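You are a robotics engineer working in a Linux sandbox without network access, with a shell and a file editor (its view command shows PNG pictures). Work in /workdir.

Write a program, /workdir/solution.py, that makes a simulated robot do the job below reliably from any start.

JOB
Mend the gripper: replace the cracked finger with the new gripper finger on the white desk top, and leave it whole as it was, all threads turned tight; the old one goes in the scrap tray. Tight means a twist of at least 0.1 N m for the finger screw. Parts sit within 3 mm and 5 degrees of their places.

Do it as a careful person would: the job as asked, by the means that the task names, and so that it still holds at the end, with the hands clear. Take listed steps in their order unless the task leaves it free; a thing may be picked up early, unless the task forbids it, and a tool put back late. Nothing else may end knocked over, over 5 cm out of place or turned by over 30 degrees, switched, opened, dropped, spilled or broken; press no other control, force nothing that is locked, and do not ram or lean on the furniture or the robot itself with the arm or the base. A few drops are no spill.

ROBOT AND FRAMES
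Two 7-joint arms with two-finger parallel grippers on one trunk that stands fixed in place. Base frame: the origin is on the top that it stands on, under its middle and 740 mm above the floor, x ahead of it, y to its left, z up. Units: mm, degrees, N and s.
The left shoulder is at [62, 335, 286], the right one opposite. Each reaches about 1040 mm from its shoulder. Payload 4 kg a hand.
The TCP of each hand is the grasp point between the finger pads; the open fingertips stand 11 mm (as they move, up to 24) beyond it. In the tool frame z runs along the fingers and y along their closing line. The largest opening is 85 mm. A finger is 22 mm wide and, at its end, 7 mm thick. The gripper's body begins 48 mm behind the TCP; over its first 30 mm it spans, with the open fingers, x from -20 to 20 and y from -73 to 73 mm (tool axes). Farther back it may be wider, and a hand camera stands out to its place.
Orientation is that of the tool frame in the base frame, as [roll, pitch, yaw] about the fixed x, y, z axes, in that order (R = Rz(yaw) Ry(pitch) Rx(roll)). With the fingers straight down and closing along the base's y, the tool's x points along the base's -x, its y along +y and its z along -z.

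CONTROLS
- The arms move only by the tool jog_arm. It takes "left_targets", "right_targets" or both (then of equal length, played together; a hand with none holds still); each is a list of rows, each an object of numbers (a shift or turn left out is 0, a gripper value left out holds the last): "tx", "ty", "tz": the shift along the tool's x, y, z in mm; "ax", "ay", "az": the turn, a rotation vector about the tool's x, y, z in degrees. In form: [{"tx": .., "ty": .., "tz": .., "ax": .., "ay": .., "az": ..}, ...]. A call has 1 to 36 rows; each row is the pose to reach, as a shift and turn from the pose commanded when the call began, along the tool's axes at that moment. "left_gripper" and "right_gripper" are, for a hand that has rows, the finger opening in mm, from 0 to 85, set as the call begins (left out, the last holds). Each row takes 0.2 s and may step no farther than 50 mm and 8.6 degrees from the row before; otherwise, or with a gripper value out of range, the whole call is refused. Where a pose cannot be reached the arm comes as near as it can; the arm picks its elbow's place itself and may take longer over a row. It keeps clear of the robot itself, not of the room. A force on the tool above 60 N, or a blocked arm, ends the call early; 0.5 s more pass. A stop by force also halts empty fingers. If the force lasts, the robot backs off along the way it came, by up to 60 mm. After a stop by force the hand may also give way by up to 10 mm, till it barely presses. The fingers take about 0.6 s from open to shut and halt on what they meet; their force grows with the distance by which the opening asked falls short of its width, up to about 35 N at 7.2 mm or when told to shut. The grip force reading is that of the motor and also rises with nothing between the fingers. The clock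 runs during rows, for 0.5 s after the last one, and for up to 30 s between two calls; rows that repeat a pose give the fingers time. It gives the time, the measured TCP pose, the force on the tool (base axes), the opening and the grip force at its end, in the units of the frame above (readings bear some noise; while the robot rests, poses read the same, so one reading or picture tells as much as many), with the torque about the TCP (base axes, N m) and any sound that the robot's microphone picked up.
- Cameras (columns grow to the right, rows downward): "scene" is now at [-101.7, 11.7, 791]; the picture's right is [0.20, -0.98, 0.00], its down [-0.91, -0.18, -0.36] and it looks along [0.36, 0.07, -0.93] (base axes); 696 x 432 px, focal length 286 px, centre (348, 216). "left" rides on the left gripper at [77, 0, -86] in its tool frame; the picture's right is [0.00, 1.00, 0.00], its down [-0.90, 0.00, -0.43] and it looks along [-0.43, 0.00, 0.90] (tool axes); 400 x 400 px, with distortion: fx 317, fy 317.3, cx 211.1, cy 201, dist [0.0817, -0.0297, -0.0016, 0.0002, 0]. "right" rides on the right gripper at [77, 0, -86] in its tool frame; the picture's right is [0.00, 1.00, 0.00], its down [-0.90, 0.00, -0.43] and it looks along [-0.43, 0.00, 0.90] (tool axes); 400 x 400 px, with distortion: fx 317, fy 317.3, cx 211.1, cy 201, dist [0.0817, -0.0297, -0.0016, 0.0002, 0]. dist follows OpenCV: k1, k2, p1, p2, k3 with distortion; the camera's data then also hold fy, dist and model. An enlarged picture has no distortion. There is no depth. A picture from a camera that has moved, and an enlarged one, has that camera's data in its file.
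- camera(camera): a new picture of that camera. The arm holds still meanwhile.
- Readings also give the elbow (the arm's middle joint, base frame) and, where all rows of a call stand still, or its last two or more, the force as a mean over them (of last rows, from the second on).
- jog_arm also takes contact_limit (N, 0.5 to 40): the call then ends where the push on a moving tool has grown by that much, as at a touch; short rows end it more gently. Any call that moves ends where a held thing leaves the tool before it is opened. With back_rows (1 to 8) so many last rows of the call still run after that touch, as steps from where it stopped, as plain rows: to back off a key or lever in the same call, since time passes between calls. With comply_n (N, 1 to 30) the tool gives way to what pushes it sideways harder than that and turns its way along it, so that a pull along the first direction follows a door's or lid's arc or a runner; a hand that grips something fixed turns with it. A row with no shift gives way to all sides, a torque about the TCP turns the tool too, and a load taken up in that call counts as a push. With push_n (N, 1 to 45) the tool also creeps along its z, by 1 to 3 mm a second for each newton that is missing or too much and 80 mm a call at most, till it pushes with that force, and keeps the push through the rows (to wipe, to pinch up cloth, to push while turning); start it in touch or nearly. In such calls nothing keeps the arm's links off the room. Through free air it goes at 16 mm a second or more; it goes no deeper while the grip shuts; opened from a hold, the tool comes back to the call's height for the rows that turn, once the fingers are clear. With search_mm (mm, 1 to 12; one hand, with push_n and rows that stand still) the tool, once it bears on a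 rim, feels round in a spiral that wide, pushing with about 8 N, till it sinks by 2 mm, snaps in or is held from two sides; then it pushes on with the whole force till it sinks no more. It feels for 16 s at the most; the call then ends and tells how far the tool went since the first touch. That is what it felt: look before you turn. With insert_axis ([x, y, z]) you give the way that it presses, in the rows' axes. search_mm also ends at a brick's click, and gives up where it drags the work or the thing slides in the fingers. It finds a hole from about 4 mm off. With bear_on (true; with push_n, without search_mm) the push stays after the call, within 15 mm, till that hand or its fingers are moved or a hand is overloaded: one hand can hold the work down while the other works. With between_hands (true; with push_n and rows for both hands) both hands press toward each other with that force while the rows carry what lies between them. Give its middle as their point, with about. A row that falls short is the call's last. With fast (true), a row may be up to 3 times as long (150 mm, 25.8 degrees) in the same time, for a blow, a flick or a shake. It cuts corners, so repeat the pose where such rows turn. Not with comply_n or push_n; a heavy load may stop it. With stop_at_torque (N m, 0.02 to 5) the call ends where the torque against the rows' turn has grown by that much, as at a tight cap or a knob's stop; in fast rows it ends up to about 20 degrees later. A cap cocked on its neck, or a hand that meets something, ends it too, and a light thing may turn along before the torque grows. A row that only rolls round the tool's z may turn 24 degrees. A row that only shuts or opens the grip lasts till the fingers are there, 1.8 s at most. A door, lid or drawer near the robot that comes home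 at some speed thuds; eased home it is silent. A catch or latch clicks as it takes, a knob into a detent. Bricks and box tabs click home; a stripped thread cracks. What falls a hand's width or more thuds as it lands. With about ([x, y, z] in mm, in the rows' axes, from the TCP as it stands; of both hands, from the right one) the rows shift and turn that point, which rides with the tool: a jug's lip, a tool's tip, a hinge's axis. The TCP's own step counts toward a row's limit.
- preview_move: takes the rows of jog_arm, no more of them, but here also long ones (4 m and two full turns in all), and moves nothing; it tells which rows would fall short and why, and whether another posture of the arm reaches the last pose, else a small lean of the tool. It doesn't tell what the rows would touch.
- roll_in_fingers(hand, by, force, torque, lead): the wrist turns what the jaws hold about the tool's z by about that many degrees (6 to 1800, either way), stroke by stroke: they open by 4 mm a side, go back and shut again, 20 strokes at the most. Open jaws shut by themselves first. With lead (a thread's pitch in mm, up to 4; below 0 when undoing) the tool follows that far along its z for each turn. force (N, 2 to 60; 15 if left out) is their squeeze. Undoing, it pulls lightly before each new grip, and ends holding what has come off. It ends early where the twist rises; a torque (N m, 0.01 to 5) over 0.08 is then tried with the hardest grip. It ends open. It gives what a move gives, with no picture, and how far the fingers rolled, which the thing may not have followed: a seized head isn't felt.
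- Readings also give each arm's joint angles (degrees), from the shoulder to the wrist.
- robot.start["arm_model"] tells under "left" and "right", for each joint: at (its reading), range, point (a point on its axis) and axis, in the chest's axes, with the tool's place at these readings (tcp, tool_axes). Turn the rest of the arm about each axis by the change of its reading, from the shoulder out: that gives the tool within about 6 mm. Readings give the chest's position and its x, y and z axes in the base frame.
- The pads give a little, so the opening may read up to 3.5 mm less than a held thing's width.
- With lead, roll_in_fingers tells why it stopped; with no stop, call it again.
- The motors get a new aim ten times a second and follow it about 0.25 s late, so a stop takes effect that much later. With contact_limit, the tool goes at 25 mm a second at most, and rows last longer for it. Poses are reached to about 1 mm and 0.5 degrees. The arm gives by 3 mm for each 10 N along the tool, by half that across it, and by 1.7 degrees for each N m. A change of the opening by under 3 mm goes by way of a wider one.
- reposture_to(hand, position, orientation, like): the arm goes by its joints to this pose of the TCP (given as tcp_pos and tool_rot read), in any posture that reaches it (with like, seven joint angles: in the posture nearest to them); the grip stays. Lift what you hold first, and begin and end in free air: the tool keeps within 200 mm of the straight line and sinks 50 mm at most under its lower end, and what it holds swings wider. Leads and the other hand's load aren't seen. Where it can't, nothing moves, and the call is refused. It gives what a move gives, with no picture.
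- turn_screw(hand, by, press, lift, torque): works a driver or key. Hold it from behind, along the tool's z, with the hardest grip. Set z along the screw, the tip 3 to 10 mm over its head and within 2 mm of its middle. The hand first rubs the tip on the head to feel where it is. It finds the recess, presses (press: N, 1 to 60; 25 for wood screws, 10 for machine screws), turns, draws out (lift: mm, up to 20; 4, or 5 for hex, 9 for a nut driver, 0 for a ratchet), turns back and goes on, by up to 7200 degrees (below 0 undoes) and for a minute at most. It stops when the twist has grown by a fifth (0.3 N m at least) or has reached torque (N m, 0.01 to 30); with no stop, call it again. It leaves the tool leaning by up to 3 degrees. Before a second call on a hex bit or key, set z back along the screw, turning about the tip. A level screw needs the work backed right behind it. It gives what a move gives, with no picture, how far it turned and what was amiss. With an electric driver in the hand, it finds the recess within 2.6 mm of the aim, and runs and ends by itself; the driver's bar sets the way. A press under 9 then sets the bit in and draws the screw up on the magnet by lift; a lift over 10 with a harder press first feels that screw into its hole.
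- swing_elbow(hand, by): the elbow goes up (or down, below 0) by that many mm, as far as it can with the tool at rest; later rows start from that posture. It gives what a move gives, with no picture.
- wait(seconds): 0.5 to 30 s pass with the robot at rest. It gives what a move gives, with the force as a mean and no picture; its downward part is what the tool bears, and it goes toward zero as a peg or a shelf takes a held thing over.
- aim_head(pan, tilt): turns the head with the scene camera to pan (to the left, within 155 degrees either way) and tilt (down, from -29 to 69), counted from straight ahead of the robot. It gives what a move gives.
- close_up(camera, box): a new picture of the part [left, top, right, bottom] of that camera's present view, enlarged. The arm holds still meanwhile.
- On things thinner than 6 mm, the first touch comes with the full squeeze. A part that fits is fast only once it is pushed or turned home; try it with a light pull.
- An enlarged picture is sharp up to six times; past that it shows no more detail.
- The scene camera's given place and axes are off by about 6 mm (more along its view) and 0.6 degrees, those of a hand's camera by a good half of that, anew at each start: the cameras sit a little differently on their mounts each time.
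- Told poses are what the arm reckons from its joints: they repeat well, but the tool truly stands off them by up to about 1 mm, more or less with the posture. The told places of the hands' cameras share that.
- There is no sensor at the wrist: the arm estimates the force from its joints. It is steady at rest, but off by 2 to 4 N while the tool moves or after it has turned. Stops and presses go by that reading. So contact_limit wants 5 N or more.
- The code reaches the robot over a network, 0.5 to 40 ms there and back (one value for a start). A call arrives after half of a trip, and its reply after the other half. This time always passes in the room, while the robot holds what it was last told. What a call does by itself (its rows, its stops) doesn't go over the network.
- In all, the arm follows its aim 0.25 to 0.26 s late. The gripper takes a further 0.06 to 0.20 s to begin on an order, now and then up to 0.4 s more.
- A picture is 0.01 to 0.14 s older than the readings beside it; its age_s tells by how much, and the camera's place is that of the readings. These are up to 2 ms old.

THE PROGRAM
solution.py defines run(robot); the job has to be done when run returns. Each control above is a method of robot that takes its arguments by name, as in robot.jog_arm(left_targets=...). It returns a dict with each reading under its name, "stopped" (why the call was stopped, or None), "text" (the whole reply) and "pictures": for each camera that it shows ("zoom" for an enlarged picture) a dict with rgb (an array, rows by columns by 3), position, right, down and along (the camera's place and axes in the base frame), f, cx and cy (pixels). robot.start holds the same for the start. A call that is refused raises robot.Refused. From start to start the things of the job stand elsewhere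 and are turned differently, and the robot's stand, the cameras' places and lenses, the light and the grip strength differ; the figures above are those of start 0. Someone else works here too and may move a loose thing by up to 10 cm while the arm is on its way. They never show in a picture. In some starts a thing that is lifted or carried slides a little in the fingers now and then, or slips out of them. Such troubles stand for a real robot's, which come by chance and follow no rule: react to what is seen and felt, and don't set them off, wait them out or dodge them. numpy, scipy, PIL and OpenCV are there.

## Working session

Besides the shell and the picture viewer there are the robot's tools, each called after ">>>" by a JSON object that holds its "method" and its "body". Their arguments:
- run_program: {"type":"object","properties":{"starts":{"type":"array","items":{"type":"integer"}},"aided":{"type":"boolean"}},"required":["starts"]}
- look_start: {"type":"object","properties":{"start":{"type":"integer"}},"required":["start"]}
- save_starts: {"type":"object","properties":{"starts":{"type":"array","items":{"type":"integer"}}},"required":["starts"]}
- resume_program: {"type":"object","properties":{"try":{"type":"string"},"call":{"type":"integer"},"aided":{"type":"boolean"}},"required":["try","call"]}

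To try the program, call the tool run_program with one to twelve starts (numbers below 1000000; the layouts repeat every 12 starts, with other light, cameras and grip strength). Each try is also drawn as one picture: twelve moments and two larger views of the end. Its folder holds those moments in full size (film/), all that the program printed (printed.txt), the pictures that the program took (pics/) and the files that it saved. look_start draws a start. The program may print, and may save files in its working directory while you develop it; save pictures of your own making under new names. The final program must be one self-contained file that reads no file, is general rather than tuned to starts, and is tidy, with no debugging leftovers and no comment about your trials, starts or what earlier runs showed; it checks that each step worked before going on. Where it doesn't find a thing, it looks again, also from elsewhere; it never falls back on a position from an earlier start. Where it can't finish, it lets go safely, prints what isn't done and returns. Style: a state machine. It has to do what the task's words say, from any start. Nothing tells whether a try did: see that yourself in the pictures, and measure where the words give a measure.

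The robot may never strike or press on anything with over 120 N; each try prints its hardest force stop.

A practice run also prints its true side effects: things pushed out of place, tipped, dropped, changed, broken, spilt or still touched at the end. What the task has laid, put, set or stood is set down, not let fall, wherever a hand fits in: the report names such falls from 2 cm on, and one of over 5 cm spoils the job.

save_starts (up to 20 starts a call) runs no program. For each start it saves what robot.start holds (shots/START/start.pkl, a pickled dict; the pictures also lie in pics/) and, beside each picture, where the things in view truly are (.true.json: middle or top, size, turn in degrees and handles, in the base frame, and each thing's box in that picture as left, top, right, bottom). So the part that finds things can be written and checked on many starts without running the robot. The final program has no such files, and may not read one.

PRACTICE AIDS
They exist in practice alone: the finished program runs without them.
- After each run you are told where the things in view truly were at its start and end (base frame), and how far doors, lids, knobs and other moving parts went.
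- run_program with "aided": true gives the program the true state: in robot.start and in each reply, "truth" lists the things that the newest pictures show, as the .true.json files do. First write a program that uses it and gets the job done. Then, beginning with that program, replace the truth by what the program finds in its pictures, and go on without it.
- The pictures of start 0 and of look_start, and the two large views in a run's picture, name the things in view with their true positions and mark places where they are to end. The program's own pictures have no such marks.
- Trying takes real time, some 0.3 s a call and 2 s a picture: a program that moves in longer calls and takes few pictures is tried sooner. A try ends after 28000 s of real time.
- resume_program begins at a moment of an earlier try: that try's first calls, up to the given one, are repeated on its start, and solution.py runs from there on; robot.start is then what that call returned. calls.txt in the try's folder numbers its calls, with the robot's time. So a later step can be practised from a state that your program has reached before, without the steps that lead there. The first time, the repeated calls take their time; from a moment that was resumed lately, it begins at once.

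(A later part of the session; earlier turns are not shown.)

View /workdir/pics/m.png

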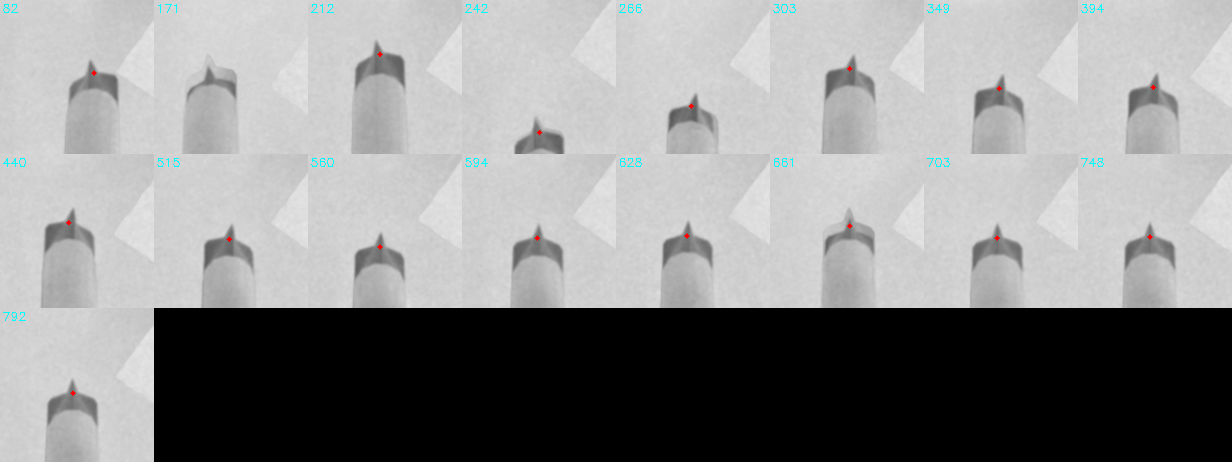

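```bash
cd /workdir; wc -l src/*.py; cat src/f_driver.py
```

```text
   146 src/a_geometry.py
   448 src/b_motion.py
   459 src/c_vision.py
    96 src/d_parts.py
   375 src/e_bench.py
   344 src/f_driver.py
   448 src/g_job.py
  2316 total


# ---------------------------------------------------------------- the screwdriver
# One hand picks it up by the neck and passes it to the other, which holds it from behind.

TIP_AT_PALM = (0.0, 0.0, 156.0)     # the tip in the tool frame when the rear end touches the palm
COLLAR_AT, COLLAR_RIM = 49.0, 12.0  # the green collar's front edge: its place along the tool, and its radius
BLACK_END = 0.8                     # seen from the hand, the tip seems to end so much too early
STROKE = 49.0                       # half of a stroke: a quarter turn and the bit's play
PRESS = 2.6                         # the bit is aimed so far below where it rests
SEATED, LOOSE = 0.8, 5.3            # the tip's height over the foot in a seated and in a loose screw
NUDGES = np.vstack([(0, 0), rings((1.6, 3), 60)[:, :2]])     # where the bit is tried in turn, about its aim
TWIST = 0.35                        # N m at which tightening stops


class Screwdriver:
    """Fetching, using and putting back the screwdriver."""

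    def __init__(self, bench):
        self.bench = bench
        self.home = None            # where it was first picked up and has to lie in the end
        self.tip = np.array(TIP_AT_PALM)
        self.collar = 0.0           # how far the collar stands off the tool's axis, along the pads
        self.width = None           # the jaws' opening when the tip was last measured
        self.roll = 0               # by how much the next grip from behind is turned, to get off a ridge
        self.upsets = 0             # how often the work has had to stop with the present grip
        self.sight = None           # the camera's line to the black tip, in the tool frame
        self.azimuth = None         # the middle of the strokes
        self.place = None           # where the axis of the screw being turned meets the foot
        self.entry = np.zeros(2)    # how far from there the recess takes the tip as a stroke begins
        self.entries = []           # the same for each stroke since the screw was last looked at
        self.heights = [SEATED, SEATED]     # of the tip over the foot, in each screw
        self.drags = [0.0]          # the twist read at the end of each stroke that ran freely

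    @property
    def hand(self):
        return self.bench.holder("screwdriver")

    @property
    def from_behind(self):
        return self.hand.grasp.pose[0, 2] > 0.9

    @property
    def astray(self):
        """Whether it has yet to be put back."""
        if self.home is None or self.hand or "screwdriver" in self.bench.lost:
            return self.home is not None
        middle = shift(x=DRIVER_LENGTH / 2)
        offset, spin = difference(self.home @ middle, self.bench.places["screwdriver"] @ middle)
        return norm(offset) > 30 or norm(spin) > 18

    @property
    def bit(self):
        """The frame at the tip, z along the shaft, in the tool frame."""
        collar = (self.collar, self.tip[1] * COLLAR_AT / self.tip[2], COLLAR_AT)
        return frame(self.tip) @ turn(*np.degrees(np.cross((0, 0, 1), unit(self.tip - collar))))

    @property
    def well_held(self):
        """Whether the handle lies about straight and central between the pads."""
        at_pads = apply(self.bit, (0, 0, -self.tip[2]))
        return norm(self.tip[:2]) < 11 and abs(at_pads[0]) < 6.5 and self.hand.opening < HANDLE_WIDTH + 1

    @property
    def rear_grasp(self):
        return Grasp(shift(x=DRIVER_LENGTH) @ turn(y=90) @ inverse(self.bit), HANDLE_WIDTH)

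    def upright(self, point, azimuth):
        """The tool pose that holds the screwdriver plumb with its tip at the point."""
        return downward(point, azimuth) @ inverse(self.bit)

    # from the desk to the working hand and back

    def work_options(self, hand):
        seat = self.bench.seats[hand]
        outward, load = heading(seat[:3, 0]), load_of("screwdriver", self.rear_grasp)
        for aside in range(-140, 141, 20):
            azimuth = outward + aside
            poses = [self.upright(apply(seat, (9, 0, 90)), outward + np.clip(aside, -100, 100))]
            poses += [self.upright(apply(seat, hole + (0, 0, rise)), azimuth + swing)
                      for hole, rise in zip(HOLES, (30, 0)) for swing in (-STROKE, STROKE)]
            yield option(hand, poses, abs(aside) / 200, azimuth,
                         opening=HANDLE_WIDTH, load=load, near=["seat", "screwdriver"])

    def way_home(self, hand, grasp):
        return dearer(way_down(hand, self.home, grasp, ["screwdriver"]), grasp.penalty)

    def ways_home(self, hand):
        return [self.way_home(hand, grasp) for grasp in NECK_GRASPS]

    def meeting(self, picker, grasp, askew=0):
        """Where the two hands can both hold it, as low and as near to the middle of the work as may be.

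        The pads that hold it from behind lie under and over it, so that its weight cannot swing it between them."""
        worker, room, behind = picker.other, self.bench.room, self.rear_grasp
        spots = [((max(look_up(room.remote, (x, y)) + 40, 0) / 45) ** 2 + abs(y) / 150 + z / 70, (x, y, z))
                 for x in range(200, 500, 50) for y in (-80, 0, 80) for z in (260, 320, 380, 440)]
        toward = heading(picker.arm.shoulder - worker.arm.shoulder)
        load, best = load_of("screwdriver", grasp), (np.inf,)
        for remoteness, spot in sorted(spots):
            if remoteness + 1.5 > best[0]:
                break
            for aside, dip, roll in itertools.product((-30, 0, 30), (25, 40, 55), (-25, 0, 25)):
                pose = level(spot, toward + aside) @ turn(y=dip) @ turn(x=roll) @ shift(x=-60)
                at = pose @ grasp.pose
                neck = option(picker, [at @ shift(z=-70), at], remoteness, opening=grasp.opening, load=load)
                for quarter in range(4 if neck.cost < best[0] else 0):
                    at = pose @ turn(x=90 * quarter + askew) @ behind.pose
                    rear = option(worker, [at @ shift(z=-90), at], 10 * abs(at[2, 0]),
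                                  opening=behind.opening, load=NOTHING)
                    if neck.cost + rear.cost < best[0]:
                        others = picker.body(neck.joints, grasp.opening, NOTHING)
                        if worker.clearance(rear.joints, worker.tool_balls(behind.opening, NOTHING), others).min() > 3:
                            best = (neck.cost + rear.cost, neck, rear)
        if not np.isfinite(best[0]):
            raise Trouble("the hands cannot meet to pass the screwdriver")
        return best[1:]

    def pick_up(self, sequel):
        """Lifts it by the neck, shunning cramped postures; sequel gives the cost of what follows a hand's grasp."""
        def onward(pose):
            return [pick._replace(cost=warily(pick.cost) + sequel(pick.hand, pick.detail))
                    for pick in self.bench.picks("screwdriver", pose, NECK_GRASPS)]

        self.bench.fetch("screwdriver", onward, self.lift)

    def lift(self, hand):
        """Held by its shaft it would swing, so it is then pulled forth along the desk instead, if there is room."""
        place, self.roll = self.bench.places["screwdriver"], 0
        if self.home is None:
            self.home = place
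        for reach in (160, 120, 80, 40) if hand.grasp.width == SHAFT_WIDTH else ():
            poses = [frame(unit(place[:3, 0] * (1, 1, 0)) * by + (0, 0, 4)) @ hand.aim for by in range(reach, 0, -20)]
            if np.isfinite(hand.plan(poses, load=hand.load[-1:])[0]):
                hand.move(poses[0], step=15)
                hand.release()
                self.bench.mislay("screwdriver", hand.pose[:3, 3])
                hand.move(hand.aim @ shift(z=-60))
                return
        hand.lift()

    def pass_on(self):
        """From the hand at its neck to the other one, which takes it from behind."""
        picker, worker = self.hand, self.hand.other
        self.tip, self.collar, self.upsets = np.array(TIP_AT_PALM), 0.0, 0
        neck, rear = self.meeting(picker, picker.grasp, self.roll)
        picker.go(neck.poses[1], neck.joints[1:])
        worker.release(self.rear_grasp.opening)
        worker.travel(rear.poses[0], rear.joints[0])
        worker.move(rear.poses[1] @ shift(z=-60))
        if worker.press(rear.poses[1] @ shift(z=-10), 9) > 4:
            worker.move(rear.poses[0])
            self.bench.put_aside(picker)
            raise Trouble("the screwdriver's handle did not enter the jaws")
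        worker.touch(rear.poses[1] @ shift(z=12), 6, 1.5)
        worker.take("screwdriver", self.rear_grasp)
        picker.release()
        picker.move(neck.poses[0])

    def pass_back(self):
        worker, picker = self.hand, self.hand.other
        grasp = cheapest(self.ways_home(picker), "the screwdriver's place").detail
        self.roll = 45 if worker.opening > HANDLE_WIDTH else 0
        neck, rear = self.meeting(picker, grasp)
        worker.go(rear.poses[1], rear.joints[1:])
        picker.release(grasp.opening)
        picker.travel(neck.poses[0], neck.joints[0])
        picker.move(neck.poses[1] @ shift(z=-40))
        if picker.press(neck.poses[1], 9) > 5 or not picker.shut_on("screwdriver", grasp):
            picker.move(neck.poses[0])
            self.bench.put_aside(worker)
            raise Trouble("the screwdriver's neck did not enter the jaws")
        worker.release()
        worker.move(rear.poses[0])

    def lay_down(self):
        hand = self.hand
        self.bench.put(hand, self.home, ["screwdriver"])
        if not self.bench.look(hand, "screwdriver"):
            self.bench.mislay("screwdriver")

    # at the screws

    def set_length(self, length):
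        origin, ray = self.sight
        black = origin + ray * (length - BLACK_END - origin[2]) / ray[2]
        self.tip = black + BLACK_END * unit(black)

    def sight_tip(self, hover):
        """Looks at the tip over bare desk until two views agree; returns the camera's line to it, or None."""
        hand, views, last = self.hand, [], None
        offsets = sorted(itertools.product(range(-180, 181, 45), repeat=2), key=norm)
        for spot in (shift(*offset) @ hover.poses[0] for offset in offsets):
            tip, camera = apply(spot, [self.tip, self.bench.eyes[hand].mount[:3, 3]])
            behind = np.linspace(tip, tip + (tip - camera) * tip[2] / (camera - tip)[2], 20)
            cluttered = gap_to_boxes(behind, self.bench.room.boxes()).min() < 12
            if cluttered or hand.plan([hand.aim, spot])[0] > hover.cost + 4:
                continue
            hand.move(spot)
            views.append(self.bench.view(hand, apply(hand.pose, self.tip), 28))
            pixel = find_bit(views, views[-1].pixel_size(tip))
            if pixel is not None and last is not None and norm(pixel - last) < 2:
                return apply(inverse(hand.pose), views[-1].pose[:3, 3]), views[-1].ray(pixel) @ hand.pose[:3, :3]
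            if len(views) == 6:
                break
            last = pixel
        return None

    def sight_collar(self):
        """How far the collar stands off the tool's axis toward the camera, or None."""
        hand = self.hand
        view = self.bench.view(hand, apply(hand.pose, (COLLAR_RIM, 0, COLLAR_AT)), 30)
        greens = view.mask("green")
        rows = np.nonzero(greens.sum(1) * view.pixel_size(apply(hand.pose, (0, 0, COLLAR_AT))) > 4)[0]
        if len(rows) == 0:
            return None
        origin = apply(inverse(hand.pose), view.pose[:3, 3])
        ray = view.ray((np.nonzero(greens[rows[0]])[0].mean(), rows[0])) @ hand.pose[:3, :3]
        return origin[0] + ray[0] * (COLLAR_AT - origin[2]) / ray[2] - COLLAR_RIM

    def measure(self):
        """Finds the tip in the hand, by sight and by a touch on the finger's foot; tells whether the grip will do."""
        hand = self.hand
        best = cheapest(self.work_options(hand), "the screws")
        self.azimuth, self.entry = best.detail, np.zeros(2)
        hand.go(best.poses[0], best.joints)
        self.sight, collar, self.width = self.sight_tip(best), self.sight_collar(), hand.opening
        self.collar = self.collar if collar is None else collar
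        if self.sight is None or collar is None:
            return False
        self.set_length(self.tip[2])
        if not self.well_held or self.upsets >= 3:
            return False
        foot = apply(self.bench.seats[hand], (9, 7, FOOT))
        hand.move(self.upright(foot + (0, 0, 82), self.azimuth))
        hand.move(self.upright(foot + (0, 0, 14), self.azimuth))
        touched = hand.feel(self.upright(foot - (0, 0, 12), self.azimuth))
        length = self.tip[2] + apply(hand.pose, self.tip)[2] - foot[2]
        self.draw_out()
        if not touched or abs(length - TIP_AT_PALM[2]) > 14:
            raise Trouble("the screwdriver's tip did not meet the foot")
        self.set_length(length)
        return True

    def ready(self):
        """Measures the tip unless the grip has stayed as it was since the last time; tells whether the grip will do."""
        return self.width is not None and abs(self.hand.opening - self.width) < 0.7 or self.measure()

    def aim_at(self, index):
        """Finds a screw's place by looking at it with the tip right above it."""
        hand = self.hand
        seat = self.bench.seats[hand]
        outward = heading(seat[:3, 0])
        rim = np.array([0, 0, HEAD_RIM + self.heights[index] - SEATED])
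        head = HOLES[index] + rim
        hand.move(raised(hand.aim, max(seat[2, 3] + 40 - apply(hand.aim, self.tip)[2], 0)))
        azimuth = outward + np.clip(wrap(self.azimuth - outward), -100, 100)
        hand.move(self.upright(apply(seat, head + (0, 0, 32)), azimuth))
        places, clearness = find_circles(self.bench.view(hand, apply(seat, head), 20), seat, [head], HEAD_WIDTH, 3)
        if clearness[0] < 0.25:
            raise Trouble("a screw's head is not where it should be")
        self.place, self.entries = places[0] - rim, []

    def over_screw(self, rise, swing):
        return self.upright(self.place + (0, 0, rise), self.azimuth + swing)

    def tip_offset(self, pose):
        return apply(pose, self.tip) - self.place

    def straighten_arm(self):
        """Brings the elbow back where the strokes have let it wander toward something."""
        hand, pose = self.hand, raised(self.hand.aim, 30)
        postures = hand.plan([pose], near=["seat"])[1]
        now, planned = (hand.elbow_room(joints) for joints in (hand.joints, postures[0]))
        if now < min(60, planned - 15):
            hand.move(pose)
            hand.reposture(pose, postures[0])

    def set_in(self, height, swing):
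        """Lifts the bit, turns it back to this angle and sets it into the recess, feeling round if it misses."""
        hand = self.hand
        now = wrap(heading(hand.aim[:3, 0]) - self.azimuth)
        poses = hand.line(self.over_screw(height + 5, now), 12)
        poses += [shift(*self.entry) @ self.over_screw(height + 5.5, angle)
                  for angle in np.linspace(now, swing, int(abs(now - swing) / 8.3) + 2)]
        for nudge in NUDGES:
            stopped = hand.play(poses)
            aside = shift(*self.entry + nudge - 0.8 * (self.tip_offset(hand.pose) - self.tip_offset(hand.aim))[:2])
            if stopped or hand.play([aside @ self.over_screw(height + rise, swing) for rise in (1, -PRESS)]):
                raise Trouble("the screwdriver met something on its way into the screw")
            reached = self.tip_offset(hand.pose)
            if reached[2] < height - 1.5:
                break
            if reached[2] < height + 2.1:
                self.entry = self.entry + 0.7 * (reached[:2] - self.entry)
                self.entries.append(self.entry)
                if norm(self.entry) > 3.5 or norm(self.entry - self.entries[:3][-1]) > 2.2:
                    raise Trouble("the screwdriver has shifted in the jaws")
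                return
            poses = [raised(hand.aim, PRESS + 5.5), poses[-1]]
        raise Trouble("the screwdriver does not find the recess")

    def stroke(self, index, way, twist):
        """A quarter turn of a screw (way 1 undoes, -1 tightens); tells whether the turn was stopped.

        A twist that the wrist also reads in free strokes is mere drag, and is allowed for."""
        hand, height = self.hand, self.heights[index]
        self.straighten_arm()
        self.set_in(height, -way * STROKE)
        turning = [self.over_screw(height - PRESS, way * angle) for angle in np.linspace(-STROKE, STROKE, 13)[1:]]
        stopped = hand.play(turning, stop_at_torque=twist + float(np.clip(np.median(self.drags[-5:]) - 0.1, 0, 0.4)))
        if not stopped:
            self.drags.append(-way * hand.reading("wrist_torque")[2])
        reached = self.tip_offset(hand.pose)[2]
        if abs(reached - height) > 1.8:
            raise Trouble("the screwdriver has left the recess")
        self.heights[index] = np.clip(reached, SEATED - 0.6, LOOSE + 0.6)
        return stopped is not None

    def draw_out(self):
        self.hand.move(raised(self.hand.pose, 30))

    def undo(self, index):
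        """Turns a screw out until it rises no more; where a nearly free one binds, it is not forced."""
        self.aim_at(index)
        history = []
        while len(history) < 6 or np.mean(history[-3:]) - np.mean(history[-6:-3]) > 0.25 or history[-1] < LOOSE - 1:
            if len(history) > 10 and history[-1] - history[-10] < 0.5:
                raise Trouble("the screw does not come up")
            self.stroke(index, 1, TWIST if self.heights[index] > LOOSE - 2 else 4 * TWIST)
            history.append(self.heights[index])
        self.draw_out()

    def run_in(self, index, until):
        """Turns a screw in until the tip is down to that height, or until it is tight; tells whether it is."""
        self.aim_at(index)
        history, stops = [], 0
        while stops < 2 and self.heights[index] > until:
            if len(history) > 10 and history[-10] - history[-1] < 0.5:
                raise Trouble("the screw does not go in")
            stops += self.stroke(index, -1, TWIST) and self.heights[index] < SEATED + 0.8
            history.append(self.heights[index])
        self.draw_out()
        return stops == 2
```

```bash
cd /workdir; cat src/a_geometry.py src/b_motion.py
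```

```text
"""Mends a gripper: replaces its cracked finger with a new one and turns the screws tight.

One hand holds the screwdriver from behind and undoes both screws of the cracked finger. That finger goes to the
scrap tray with the loose screws still in it, the new one is put on its seat, and the screws are carried back one
by one and tightened until a torque stop ends the turn. Last, the screwdriver is laid back where it was found.

The file is built up in this order: geometry, the arms, the pictures, the parts, the bench, the screwdriver, and
the state machine that does the job.
"""

import contextlib
import functools
import itertools
from collections import Counter, namedtuple

import cv2
import numpy as np
from scipy import ndimage
from scipy.optimize import least_squares, minimize
from scipy.sparse.csgraph import dijkstra
from scipy.spatial.transform import Rotation


class Trouble(Exception):
    """A step did not work; the state machine decides what follows."""


class Refusal(Trouble):
    """The robot refused a call, and nothing moved."""


class FellShort(Trouble):
    """A hand has come only near to its aim."""


class Blocked(Trouble):
    """An arm has found no way to its aim and stands in free air."""


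class Missing(Trouble):
    """A thing has been looked for everywhere in vain."""


class Slip(Trouble):
    """The held thing has left the fingers."""

    def __init__(self, thing, where):
        super().__init__(f"the {thing} has slipped out of the fingers")
        self.thing, self.where = thing, where


class HandNeeded(Exception):
    """The hand that holds the screwdriver is needed for something else."""


# ---------------------------------------------------------------- geometry
# Poses are 4x4 matrices in the base frame; lengths in mm, angles in degrees.

def frame(position=(0, 0, 0), rotation=None):
    pose = np.eye(4)
    pose[:3, 3] = position
    if rotation is not None:
        pose[:3, :3] = rotation
    return pose


def shift(x=0.0, y=0.0, z=0.0):
    return frame((x, y, z))


def turn(x=0.0, y=0.0, z=0.0):
    return frame(rotation=Rotation.from_rotvec([x, y, z], degrees=True).as_matrix())


def level(position, yaw):
    """An upright frame whose x axis points to the azimuth yaw."""
    return frame(position) @ turn(z=yaw)


def downward(position, azimuth):
    """A tool pose with the fingers straight down and the camera toward azimuth."""
    return level(position, azimuth) @ turn(x=180)


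def raised(pose, by):
    return shift(z=by) @ pose


def inverse(pose):
    return np.linalg.inv(pose)


def apply(pose, points):
    return np.asarray(points, float) @ pose[:3, :3].T + pose[:3, 3]


def difference(start, end):
    """Shift and rotation vector from start to end, in the axes of start."""
    step = inverse(start) @ end
    return step[:3, 3], Rotation.from_matrix(step[:3, :3]).as_rotvec(degrees=True)


def between(start, end, share):
    offset, spin = difference(start, end)
    return start @ frame(offset * share) @ turn(*spin * share)


def norm(vector):
    return np.linalg.norm(vector, axis=-1)


def unit(vector):
    return vector / np.maximum(norm(vector), 1e-9)[..., None]


def heading(vector):
    return float(np.degrees(np.arctan2(vector[1], vector[0])))


def wrap(angle):
    return (angle + 180) % 360 - 180


def distance(first, second):
    """How far two poses stand apart, a degree counting as a millimetre."""
    offset, spin = difference(first, second)
    return norm(offset) + norm(spin)


def balls_along(start, end, count, radius):
    """Rows of (x, y, z, radius) that stand for a rod."""
    return np.c_[np.linspace(start, end, count), np.full(count, radius)]


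def rings(radii, step):
    """Level offsets all round the origin, at each of these distances and every so many degrees."""
    return np.array([turn(z=angle)[:3, 0] * radius for radius in radii for angle in range(0, 360, step)])


def moved_balls(pose, balls):
    return np.c_[apply(pose, balls[:, :3]), balls[:, 3]]


def gap_to_boxes(points, boxes):
    """How far each point stands from the nearest of the (pose, half sizes)."""
    return np.min([norm(np.maximum(np.abs(apply(inverse(pose), points)) - half, 0)) for pose, half in boxes], axis=0)


# ---------------------------------------------------------------- the arms and the room

UPPER_ARM, FOREARM, WRIST_TO_TCP = 421.0, 314.4, 310.0
JOINT_SIGNS = {"left": (-1, 1, 1, 1, 1, 1, 1), "right": (1, 1, -1, 1, -1, 1, -1)}
SWIVELS = np.radians([0, -10, 10, -22, 22, -36, 36, -52, 52])
FINGERTIP = 24.0            # how far the nearly shut fingertips stand beyond the TCP
LOW_ROOM = 275.0            # below this height, unknown things may stand around the work
SHOULDER_ROOM = 405.0       # the robot itself takes up this much to each side
SIDE_ROOM = 620.0           # a work place leaves about this much room to each side of the work
BUSY = 8.0                  # the cost of freeing a hand, in the measure of the postures' costs
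PARKINGS = [(-7, 320), (0, 240), (30, 260), (30, 190), (60, 250), (60, 190), (90, 240), (150, 190)]     # bearing, reach
NOTHING = np.zeros((0, 4))
CELL = 5.0                  # of the maps of the ground
GROUND = np.stack(np.meshgrid(np.arange(-400, 900, CELL), np.arange(-800, 800, CELL), [0], indexing="ij"), -1)[:, :, 0]
HAND_BALLS = np.vstack([
    balls_along((0, 0, -310), (0, 0, -190), 4, 46), balls_along((0, 0, -160), (0, 0, -100), 3, 41),
    balls_along((56, -24, -142), (56, 24, -142), 2, 28), [[88, 0, -93, 23], [-34, 0, -98, 25]],
    balls_along((0, -18, -60), (0, 18, -60), 2, 22), balls_along((0, -56, -76), (0, 56, -76), 2, 15)])
BODY = 8 + len(HAND_BALLS)  # so many balls stand for an arm and its hand; those of fingers and load follow
MAST_BALLS = balls_along((0, 0, 113), (-150, 0, 790), 24, 22)
MAST_BOXES = [(level((0, 0, 25), 0), (48, 48, 25)), (level((0, 0, 72), 0), (34, 34, 23)),
              (level((-6, 0, 105), 0), (84, 26, 10))]


def spin_matrices(axis, angles):
    cos, sin = np.cos(angles), np.sin(angles)
    first, second = (0, 1) if axis == 2 else (2, 0)
    matrices = np.zeros(angles.shape + (3, 3))
    matrices[..., axis, axis] = 1
    matrices[..., first, first] = matrices[..., second, second] = cos
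    matrices[..., second, first], matrices[..., first, second] = sin, -sin
    return matrices


def zyz_branches(matrices):
    """Both sets of z-y-z angles of each rotation, stacked on the last axis but one."""
    middle = np.arccos(np.clip(matrices[..., 2, 2], -1, 1))
    first = np.arctan2(matrices[..., 1, 2], matrices[..., 0, 2])
    last = np.arctan2(matrices[..., 2, 1], -matrices[..., 2, 0])
    return np.stack([np.stack([first, middle, last], -1),
                     np.stack([first + np.pi, -middle, last + np.pi], -1)], -2)


class Arm:
    """Shoulder-elbow-wrist model of an arm, close enough to choose postures and paths."""

    def __init__(self, name, start):
        model = start["arm_model"][name]
        self.shoulder = np.array(start["chest position"]) + (*model["point"][0][:2], 0)
        self.limits = np.array(model["range"], float)
        self.signs = np.array(JOINT_SIGNS[name])
        self.column = balls_along((*self.shoulder[:2], 20), self.shoulder, 8, 52)
        self.upright = balls_along(self.shoulder, self.shoulder + (0, 0, UPPER_ARM), 10, 52)    # when parked

    def postures(self, poses):
        """Joint angles [pose, option, 7] for each elbow place and branch of the shoulder; NaN out of reach."""
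        rotations = poses[:, None, :3, :3]
        line = poses[:, None, :3, 3] - WRIST_TO_TCP * rotations[..., 2] - self.shoulder
        length, along = norm(line)[..., None], unit(line)
        ahead = (UPPER_ARM ** 2 - FOREARM ** 2 + length ** 2) / (2 * length)
        radius = np.sqrt(np.maximum(UPPER_ARM ** 2 - ahead ** 2, 1.0))
        up = unit((0, 0, 1) - along * along[..., 2:])
        aside = np.cos(SWIVELS)[:, None] * up + np.sin(SWIVELS)[:, None] * np.cross(along, up)
        elbow = ahead * along + radius * aside
        upper, fore = unit(elbow), unit(line - elbow)
        hinge = unit(np.cross(upper, fore))
        at_elbow = np.stack([np.cross(hinge, upper), hinge, upper], -1)
        bend = np.arccos(np.clip((upper * fore).sum(-1), -1, 1))
        at_wrist = at_elbow @ spin_matrices(1, bend)
        joints = np.empty(bend.shape + (2, 7))
        joints[..., :3] = zyz_branches(at_elbow)
        joints[..., 3] = bend[..., None]
        joints[..., 4:] = zyz_branches(at_wrist.swapaxes(-1, -2) @ (rotations * (-1, -1, 1)))[..., :1, :]
        joints = wrap(np.degrees(joints) * self.signs).reshape(len(poses), -1, 7)
        joints[np.abs(ahead[:, 0, 0]) >= UPPER_ARM] = np.nan
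        return joints

    def skeleton(self, joints):
        """Elbow, wrist, TCP and tool axes at these joint angles."""
        angles = np.radians(joints * self.signs)
        chain = list(itertools.accumulate(
            (spin_matrices(2 - i % 2, angles[..., i]) for i in range(7)), np.matmul))
        elbow = self.shoulder + UPPER_ARM * chain[2][..., 2]
        wrist = elbow + FOREARM * chain[4][..., 2]
        return elbow, wrist, wrist + WRIST_TO_TCP * chain[6][..., 2], chain[6] * (-1, -1, 1)

    def balls(self, joints, tool_balls):
        """Centres [..., n, 3] and radii of the balls that stand for the moving arm and its tool."""
        elbow, wrist, tcp, axes = self.skeleton(joints)
        links = [self.shoulder + (elbow - self.shoulder) * s for s in (0.45, 0.65, 0.85, 1)]
        links += [elbow + (wrist - elbow) * s for s in (0.2, 0.4, 0.6, 0.8)]
        tool = tcp[..., None, :] + tool_balls[:, :3] @ axes.swapaxes(-1, -2)
        return np.concatenate([np.stack(links, -2), tool], -2), np.r_[[50] * 8, tool_balls[:, 3]]

    def strain(self, joints):
        """A cost that grows toward the ends of the joints' ranges and toward a straight elbow or wrist."""
        share = (joints - self.limits.mean(1)) / (np.diff(self.limits)[:, 0] / 2)
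        within = ((joints > self.limits[:, 0] + 4) & (joints < self.limits[:, 1] - 4)).all(-1)
        straight = (np.maximum(35 - joints[..., [3, 5]], 0) / 12) ** 2
        return np.where(within, 3 * (share ** 10).sum(-1) + (0.5 * share[..., [2, 4]] ** 2 + straight).sum(-1), np.inf)


def look_up(ground_map, points):
    """The values of a map of the ground under these points."""
    cells = (np.asarray(points)[..., None, :2] - GROUND[0, 0, :2]) / CELL
    return ndimage.map_coordinates(ground_map, np.moveaxis(cells, -1, 0), order=1, mode="nearest")[..., 0]


class Room:
    """What the arms must keep off: the desk, the mast, the known things and all unknown ground."""

    def __init__(self):
        self.things = {}                                # name -> list of (pose, half sizes)
        self.middle = None                              # of the work
        self.remote = np.full(GROUND.shape[:2], 1e4)    # map of how far it is to the ground that the work takes up
        self.bare = np.zeros(GROUND.shape[:2])          # map of how far around the desk has been seen bare

    @property
    def sides(self):
        """Beyond these, a wall may stand."""
        right, left = (0, 0) if self.middle is None else (self.middle[1] - SIDE_ROOM, self.middle[1] + SIDE_ROOM)
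        return min(right, -SHOULDER_ROOM), max(left, SHOULDER_ROOM)

    def claim(self, things, margin=0.0):
        """Counts the ground within the outline of these things, less a margin, as taken up by the work."""
        corners = np.vstack([apply(pose, np.array(list(itertools.product((-1, 1), repeat=3))) * half)
                             for thing in things for pose, half in self.things[thing]])
        normals = rings([1], 15).T
        self.remote = np.minimum(self.remote, (GROUND @ normals - (corners @ normals).max(0)).max(-1) + margin)

    def knows(self, point):
        """Whether the point lies among the work or on bare desk, and so not on some other thing."""
        return look_up(self.remote, point) < 40 or look_up(self.bare, point + rings((20, 40, 60), 30)).max() > 45

    def boxes(self, but=()):
        return MAST_BOXES + [box for name, boxes in self.things.items() if name not in but for box in boxes]

    def clearance(self, centres, radii, balls, near=()):
        """The least gap between each set of balls and the room; fingers and load may touch the near things."""
        height = centres[..., 2]
        gap = np.max([height - LOW_ROOM, 0.9 * (95 + 0.45 * height - look_up(self.remote, centres)),
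                      look_up(self.bare, centres) - 8], axis=0)
        gap[..., :BODY] = np.minimum(gap, height)[..., :BODY]
        gap = np.minimum(gap, np.minimum(centres[..., 1] - self.sides[0], self.sides[1] - centres[..., 1]))
        gap = np.minimum(gap, gap_to_boxes(centres, self.boxes(but=near)))
        if near:
            gap[..., :BODY] = np.minimum(gap[..., :BODY], gap_to_boxes(centres[..., :BODY, :], self.boxes()))
        squares = (centres ** 2).sum(-1)[..., None] - 2 * centres @ balls[:, :3].T + (balls[:, :3] ** 2).sum(-1)
        gap = np.minimum(gap, (np.sqrt(np.maximum(squares, 0)) - balls[:, 3]).min(-1))
        return (gap - radii).min(-1)


class Link:
    """The robot's controls, with the newest readings."""

    def __init__(self, robot):
        self.robot = robot
        self.readings = dict(robot.start)

    def call(self, control, **arguments):
        try:
            reply = getattr(self.robot, control)(**arguments)
        except self.robot.Refused as refusal:
            raise Refusal(f"{control} was refused: {refusal}") from None
        self.readings.update(reply)
        return reply


class Hand:
    """One arm with its gripper: straight moves, touches and checked travel."""

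    def __init__(self, name, link, room):
        self.name, self.link, self.room = name, link, room
        self.arm = Arm(name, link.robot.start)
        side = np.sign(self.arm.shoulder[1])
        self.parkings = [level((*self.arm.shoulder[:2], 430), side * outward) @ downward((reach, 0, 0), 0)
                         for outward, reach in PARKINGS]
        self.home = self.parkings[0]
        self.other = None
        self.held, self.grasp = None, None          # the held part's name, and how it is held
        self.stopover = None                        # where it is to be put down on its way, if anywhere
        self.aim = self.pose                        # the pose last commanded
        self.shunned = []                           # poses that could not be reached, or showed nothing

    def reading(self, what):
        return np.array(self.link.readings[f"{self.name}_{what}"], float)

    @property
    def pose(self):
        axes = Rotation.from_euler("xyz", self.reading("tool_rot"), degrees=True).as_matrix()
        return frame(self.reading("tcp_pos"), axes)

    @property
    def opening(self):
        return float(self.reading("opening"))

    @property
    def joints(self):
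        return self.reading("joint angles")

    @property
    def load(self):
        return load_of(self.held, self.grasp) if self.held else NOTHING

    @property
    def busy(self):
        """What it costs to free this hand for other work."""
        return BUSY if self.held else 0.0

    # planning

    def tool_balls(self, opening=None, load=None):
        half = (self.opening if opening is None else opening) / 2
        finger = [(x, half + 3, z, 5.5) for x in (-6, 6) for z in (16, 0)]
        finger += [(0, half + 18, -26, 14), (0, half / 2 + 37, -52, 14)]
        fingers = [(x, side * y, z, radius) for side in (-1, 1) for x, y, z, radius in finger]
        return np.vstack([HAND_BALLS, fingers, self.load if load is None else load])

    def body(self, joints=None, opening=None, load=None):
        """The balls of the arm and its tool in one or more postures."""
        centres, radii = self.arm.balls(self.joints if joints is None else joints, self.tool_balls(opening, load))
        return np.c_[centres.reshape(-1, 3), np.resize(radii, centres.size // 3)]

    def clearance(self, joints, tool_balls, others, near=()):
        """Gap to the room and to the other arm's balls; to the own column for all but the upper arm."""
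        centres, radii = self.arm.balls(joints, tool_balls)
        balls = np.vstack([MAST_BALLS, self.other.arm.column, others])
        own = norm(centres[..., 8:, None, :] - self.arm.column[:, :3]) - self.arm.column[:, 3]
        return np.minimum(self.room.clearance(centres, radii, balls, near), (own.min(-1) - radii[8:]).min(-1))

    def elbow_room(self, joints):
        """The gap between the arm's two long links and all else."""
        centres, radii = self.arm.balls(joints, HAND_BALLS)
        balls = np.vstack([MAST_BALLS, self.other.arm.column, self.other.body()])
        return self.room.clearance(centres[:8], radii[:8], balls)

    def plan(self, poses, opening=None, load=None, near=(), others=None):
        """Cost and joint angles of the best posture for all these poses, with the other arm parked."""
        joints = self.arm.postures(np.array(poses))
        cost = self.arm.strain(joints).max(0) + np.repeat(SWIVELS ** 2 * 2, 2)
        cost[(np.abs(np.diff(joints, axis=0)) > 150).any((0, 2))] = np.inf
        usable = np.isfinite(cost)
        if usable.any():
            others = self.other.arm.upright if others is None else others
            gap = self.clearance(joints[:, usable], self.tool_balls(opening, load), others, near).min(0)
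            cost[usable] += np.where(gap > 2, (np.maximum(30 - gap, 0) / 14) ** 2, np.inf)
        best = int(np.argmin(cost))
        failures = sum(min(distance(poses[0], pose), distance(poses[-1], pose)) < 35 for pose in self.shunned)
        return cost[best] + 4 * failures, joints[:, best]

    # straight moves

    def check_loads(self):
        for hand in (self, self.other):
            if hand.held and hand.opening < 3:
                thing, hand.held = hand.held, None
                raise Slip(thing, hand.pose[:3, 3])

    def play(self, poses, grip=None, **options):
        """Passes through the poses, a row each; returns why it stopped, or None."""
        for first in range(0, len(poses), 36):
            part = poses[first:first + 36]
            rows = [dict(zip(("tx", "ty", "tz", "ax", "ay", "az"), map(float, np.r_[difference(self.aim, pose)])))
                    for pose in part]
            if grip is not None:
                options[f"{self.name}_gripper"] = float(grip)
            reply = self.link.call("jog_arm", **{f"{self.name}_targets": rows}, **options)
            short = "out of reach" in reply["text"]
            self.aim = self.pose if reply["stopped"] or short else part[-1]
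            self.check_loads()
            if short:
                raise FellShort(f"the {self.name} hand fell short of its aim")
            if reply["stopped"]:
                return reply["stopped"]
        return None

    def line(self, target, step=45.0):
        offset, spin = difference(self.aim, target)
        count = max(1, int(np.ceil(max(norm(offset) / step, norm(spin) / 8.3))))
        return [between(self.aim, target, (i + 1) / count) for i in range(count)]

    def move(self, target, grip=None, step=45.0, **options):
        """A straight move through free air."""
        stopped = self.play(self.line(target, step), grip, **options)
        if stopped:
            raise Trouble(f"the {self.name} hand was stopped: {stopped}")

    def touch(self, target, force, step=3.0):
        """Moves slowly toward the target; tells whether something was met on the way."""
        return self.play(self.line(target, step), contact_limit=force) is not None

    def press(self, target, limit=14.0):
        """Leans toward a target just inside a surface; returns by how much the hand stays short of it."""
        way = unit(target[:3, 3] - self.aim[:3, 3])
        self.touch(target, limit)
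        return float((target[:3, 3] - self.pose[:3, 3]) @ way)

    def feel(self, target, step=2.0):
        """Moves slowly toward the target until the hand bears on something; tells whether it does."""
        ahead = frame(2.5 * unit(target[:3, 3] - self.aim[:3, 3]))
        while self.touch(target, 3 * step, step):
            if self.press(ahead @ self.pose) > 1.4:
                return True
            if (target[:3, 3] - self.aim[:3, 3]) @ ahead[:3, 3] <= 0:
                break
        return False

    def shut_on(self, thing, grasp, stopover=None):
        """Shuts the fingers on a part; if the width is not that part's, opens them again and says no."""
        self.play([self.aim], 0)
        if abs(self.opening - grasp.width) > 2 + 0.17 * grasp.width:
            self.release(max(grasp.opening, min(self.opening + 10, 85)))
            return False
        self.held, self.grasp, self.stopover = thing, grasp, stopover
        return True

    def take(self, thing, grasp, stopover=None):
        if not self.shut_on(thing, grasp, stopover):
            raise Trouble(f"the {self.name} hand has not got the {thing}")

    def release(self, opening=None):
        self.held = None
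        self.play([self.aim], opening or self.grasp.opening)

    def lift(self):
        self.move(raised(self.aim, 16), step=8)
        self.move(raised(self.aim, 64), step=22)

    def set_down(self, at):
        """Lowers the held part to about this pose of the tool until it bears, and lets it go."""
        self.move(raised(at, 15), step=25)
        self.feel(raised(at, -8))
        self.move(raised(self.pose, -0.5))
        self.release()

    def back_off(self):
        """Gets clear of whatever the hand has been working at."""
        self.aim = self.pose
        if not self.held and self.opening < 3:
            self.release(20)
        drawn = self.aim if self.held else self.aim @ shift(z=-35)
        hemmed_in = self.clearance(self.joints, self.tool_balls(), self.other.body()) < 15
        if hemmed_in and np.nanmin(self.arm.strain(self.arm.postures(raised(drawn, 50)[None]))) < 10:
            self.move(drawn, step=20)
            self.move(raised(drawn, 50), step=20)

    # travel by the joints

    def reposture(self, target, joints):
        """One leg by the joints; tells whether the robot agreed to it."""
        angles = Rotation.from_matrix(target[:3, :3]).as_euler("xyz", degrees=True)
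        try:
            reply = self.link.call("reposture_to", hand=self.name, position=target[:3, 3].tolist(),
                                   orientation=angles.tolist(), like=joints.tolist())
        except Refusal:
            return False
        self.aim = self.pose if reply["stopped"] else target
        self.check_loads()
        if reply["stopped"]:
            raise Trouble(f"the {self.name} hand was stopped: {reply['stopped']}")
        return True

    def leg_cost(self, start, end, others):
        """The cost of going straight by the joints between two postures; infinite if unsafe."""
        path = np.linspace(start, end, 21)
        tcp = self.arm.skeleton(path)[2]
        bulge = norm(tcp - np.linspace(tcp[0], tcp[-1], 21)).max()
        if bulge > 170 or tcp[:, 2].min() < tcp[[0, -1], 2].min() - 35:
            return np.inf
        gaps = self.clearance(path, self.tool_balls(), others)
        wanted = np.minimum(np.minimum(gaps[0] - 3 + 0.15 * norm(tcp - tcp[0]),
                                       gaps[-1] - 3 + 0.15 * norm(tcp - tcp[-1])), 35)
        lack = np.maximum(wanted - gaps, 0).max()
        carrying = 2 * bulge + norm(np.diff(tcp, axis=0)).sum() * tcp[:, 2].mean() / 1000 if self.held else 0.0
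        return np.inf if lack > 20 else 25 + np.abs(end - start).max() + lack ** 2 + carrying

    def waypoints(self, start, goal, others):
        """Clear poses on and above the way between two postures, each with a posture to match."""
        wishes = [(self.home, start), (self.home, goal)]
        ends = self.arm.skeleton(np.array([start, goal]))[2]
        for like, point in zip(np.linspace(start, goal, 5)[1:-1], np.linspace(*ends, 5)[1:-1]):
            wishes.append((frame(point, self.arm.skeleton(like)[3]), like))
        for share in (0, 0.5, 1):
            like = start + share * (goal - start)
            pose = frame(*self.arm.skeleton(like)[2:])
            inward = (*unit(self.home[:2, 3] - pose[:2, 3]), 0)
            wishes += [(frame(np.multiply(inward, across) + (0, 0, up)) @ pose, like)
                       for across, up in ((0, 80), (0, 170), (80, 40), (90, 120), (150, 260))]
            wishes.append((pose @ shift(z=-110), like))
        for pose, like in wishes:
            options = self.arm.postures(pose[None])[0]
            cost = self.arm.strain(options) + np.nan_to_num(norm(options - like)) / 30
            best = options[np.argmin(cost)]
            if np.isfinite(cost.min()) and self.clearance(best, self.tool_balls(), others) > 25:
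                yield pose, best

    def travel(self, target, joints):
        """Goes by the joints to a pose in free air, by way of higher poses where need be."""
        others = self.other.body()
        stops = [(self.pose, self.joints), (target, joints)] + list(self.waypoints(self.joints, joints, others))
        costs = np.zeros((len(stops), len(stops)))
        for i, k in itertools.combinations(range(len(stops)), 2):
            costs[i, k] = costs[k, i] = self.leg_cost(stops[i][1], stops[k][1], others)
        here = refusals = 0
        while here != 1:
            following = dijkstra(costs, indices=1, return_predecessors=True)[1][here]
            if following < 0 or refusals > 3:
                self.shunned.append(target)
                self.other.shunned.append(self.other.pose)
                raise Blocked(f"no clear way for the {self.name} arm")
            if self.reposture(*stops[following]):
                here = following
            else:
                costs[here, following] = costs[following, here] = np.inf
                refusals += following == 1

    def gap_to(self, balls, joints=None):
        own = self.body(joints)
        return (norm(own[:, None, :3] - balls[:, :3]) - own[:, None, 3] - balls[:, 3]).min()

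    def park(self, away_from):
        """Goes to the parking place that keeps best out of the way of these balls.

        A hand that holds something stays low over the desk, abreast of the work, and moves no more than it must."""
        def cost(option):
            pose, (effort, (joints,)) = option
            if not np.isfinite(effort):
                return np.inf
            if self.held:
                effort += ((pose[0, 3] - self.room.middle[0]) / 90) ** 2 + pose[2, 3] / 50
                effort += 5 * (distance(self.pose, pose) > 10)
            return (effort + (max(150 - self.gap_to(away_from, joints), 0) / 35) ** 2 + norm(joints - self.joints) / 200
                    + max(self.arm.shoulder[0] - pose[0, 3], 0) / 20)

        poses = [raised(pose, by) for pose in self.parkings for by in ((-190, -100, 40) if self.held else (0,))]
        best = min(((pose, self.plan([pose], others=NOTHING)) for pose in poses), key=cost)
        if not np.isfinite(cost(best)):
            raise Blocked(f"no place to park the {self.name} arm")
        pose, (_, (joints,)) = best
        if distance(self.pose, pose) > 10:
            self.travel(pose, joints)

    def go(self, target, postures):
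        """Travels to the first of the planned postures, once the other arm is out of the way of them all."""
        self.other.park(self.body(np.vstack([postures, np.linspace(self.joints, postures[0], 4)])))
        self.travel(target, postures[0])
```

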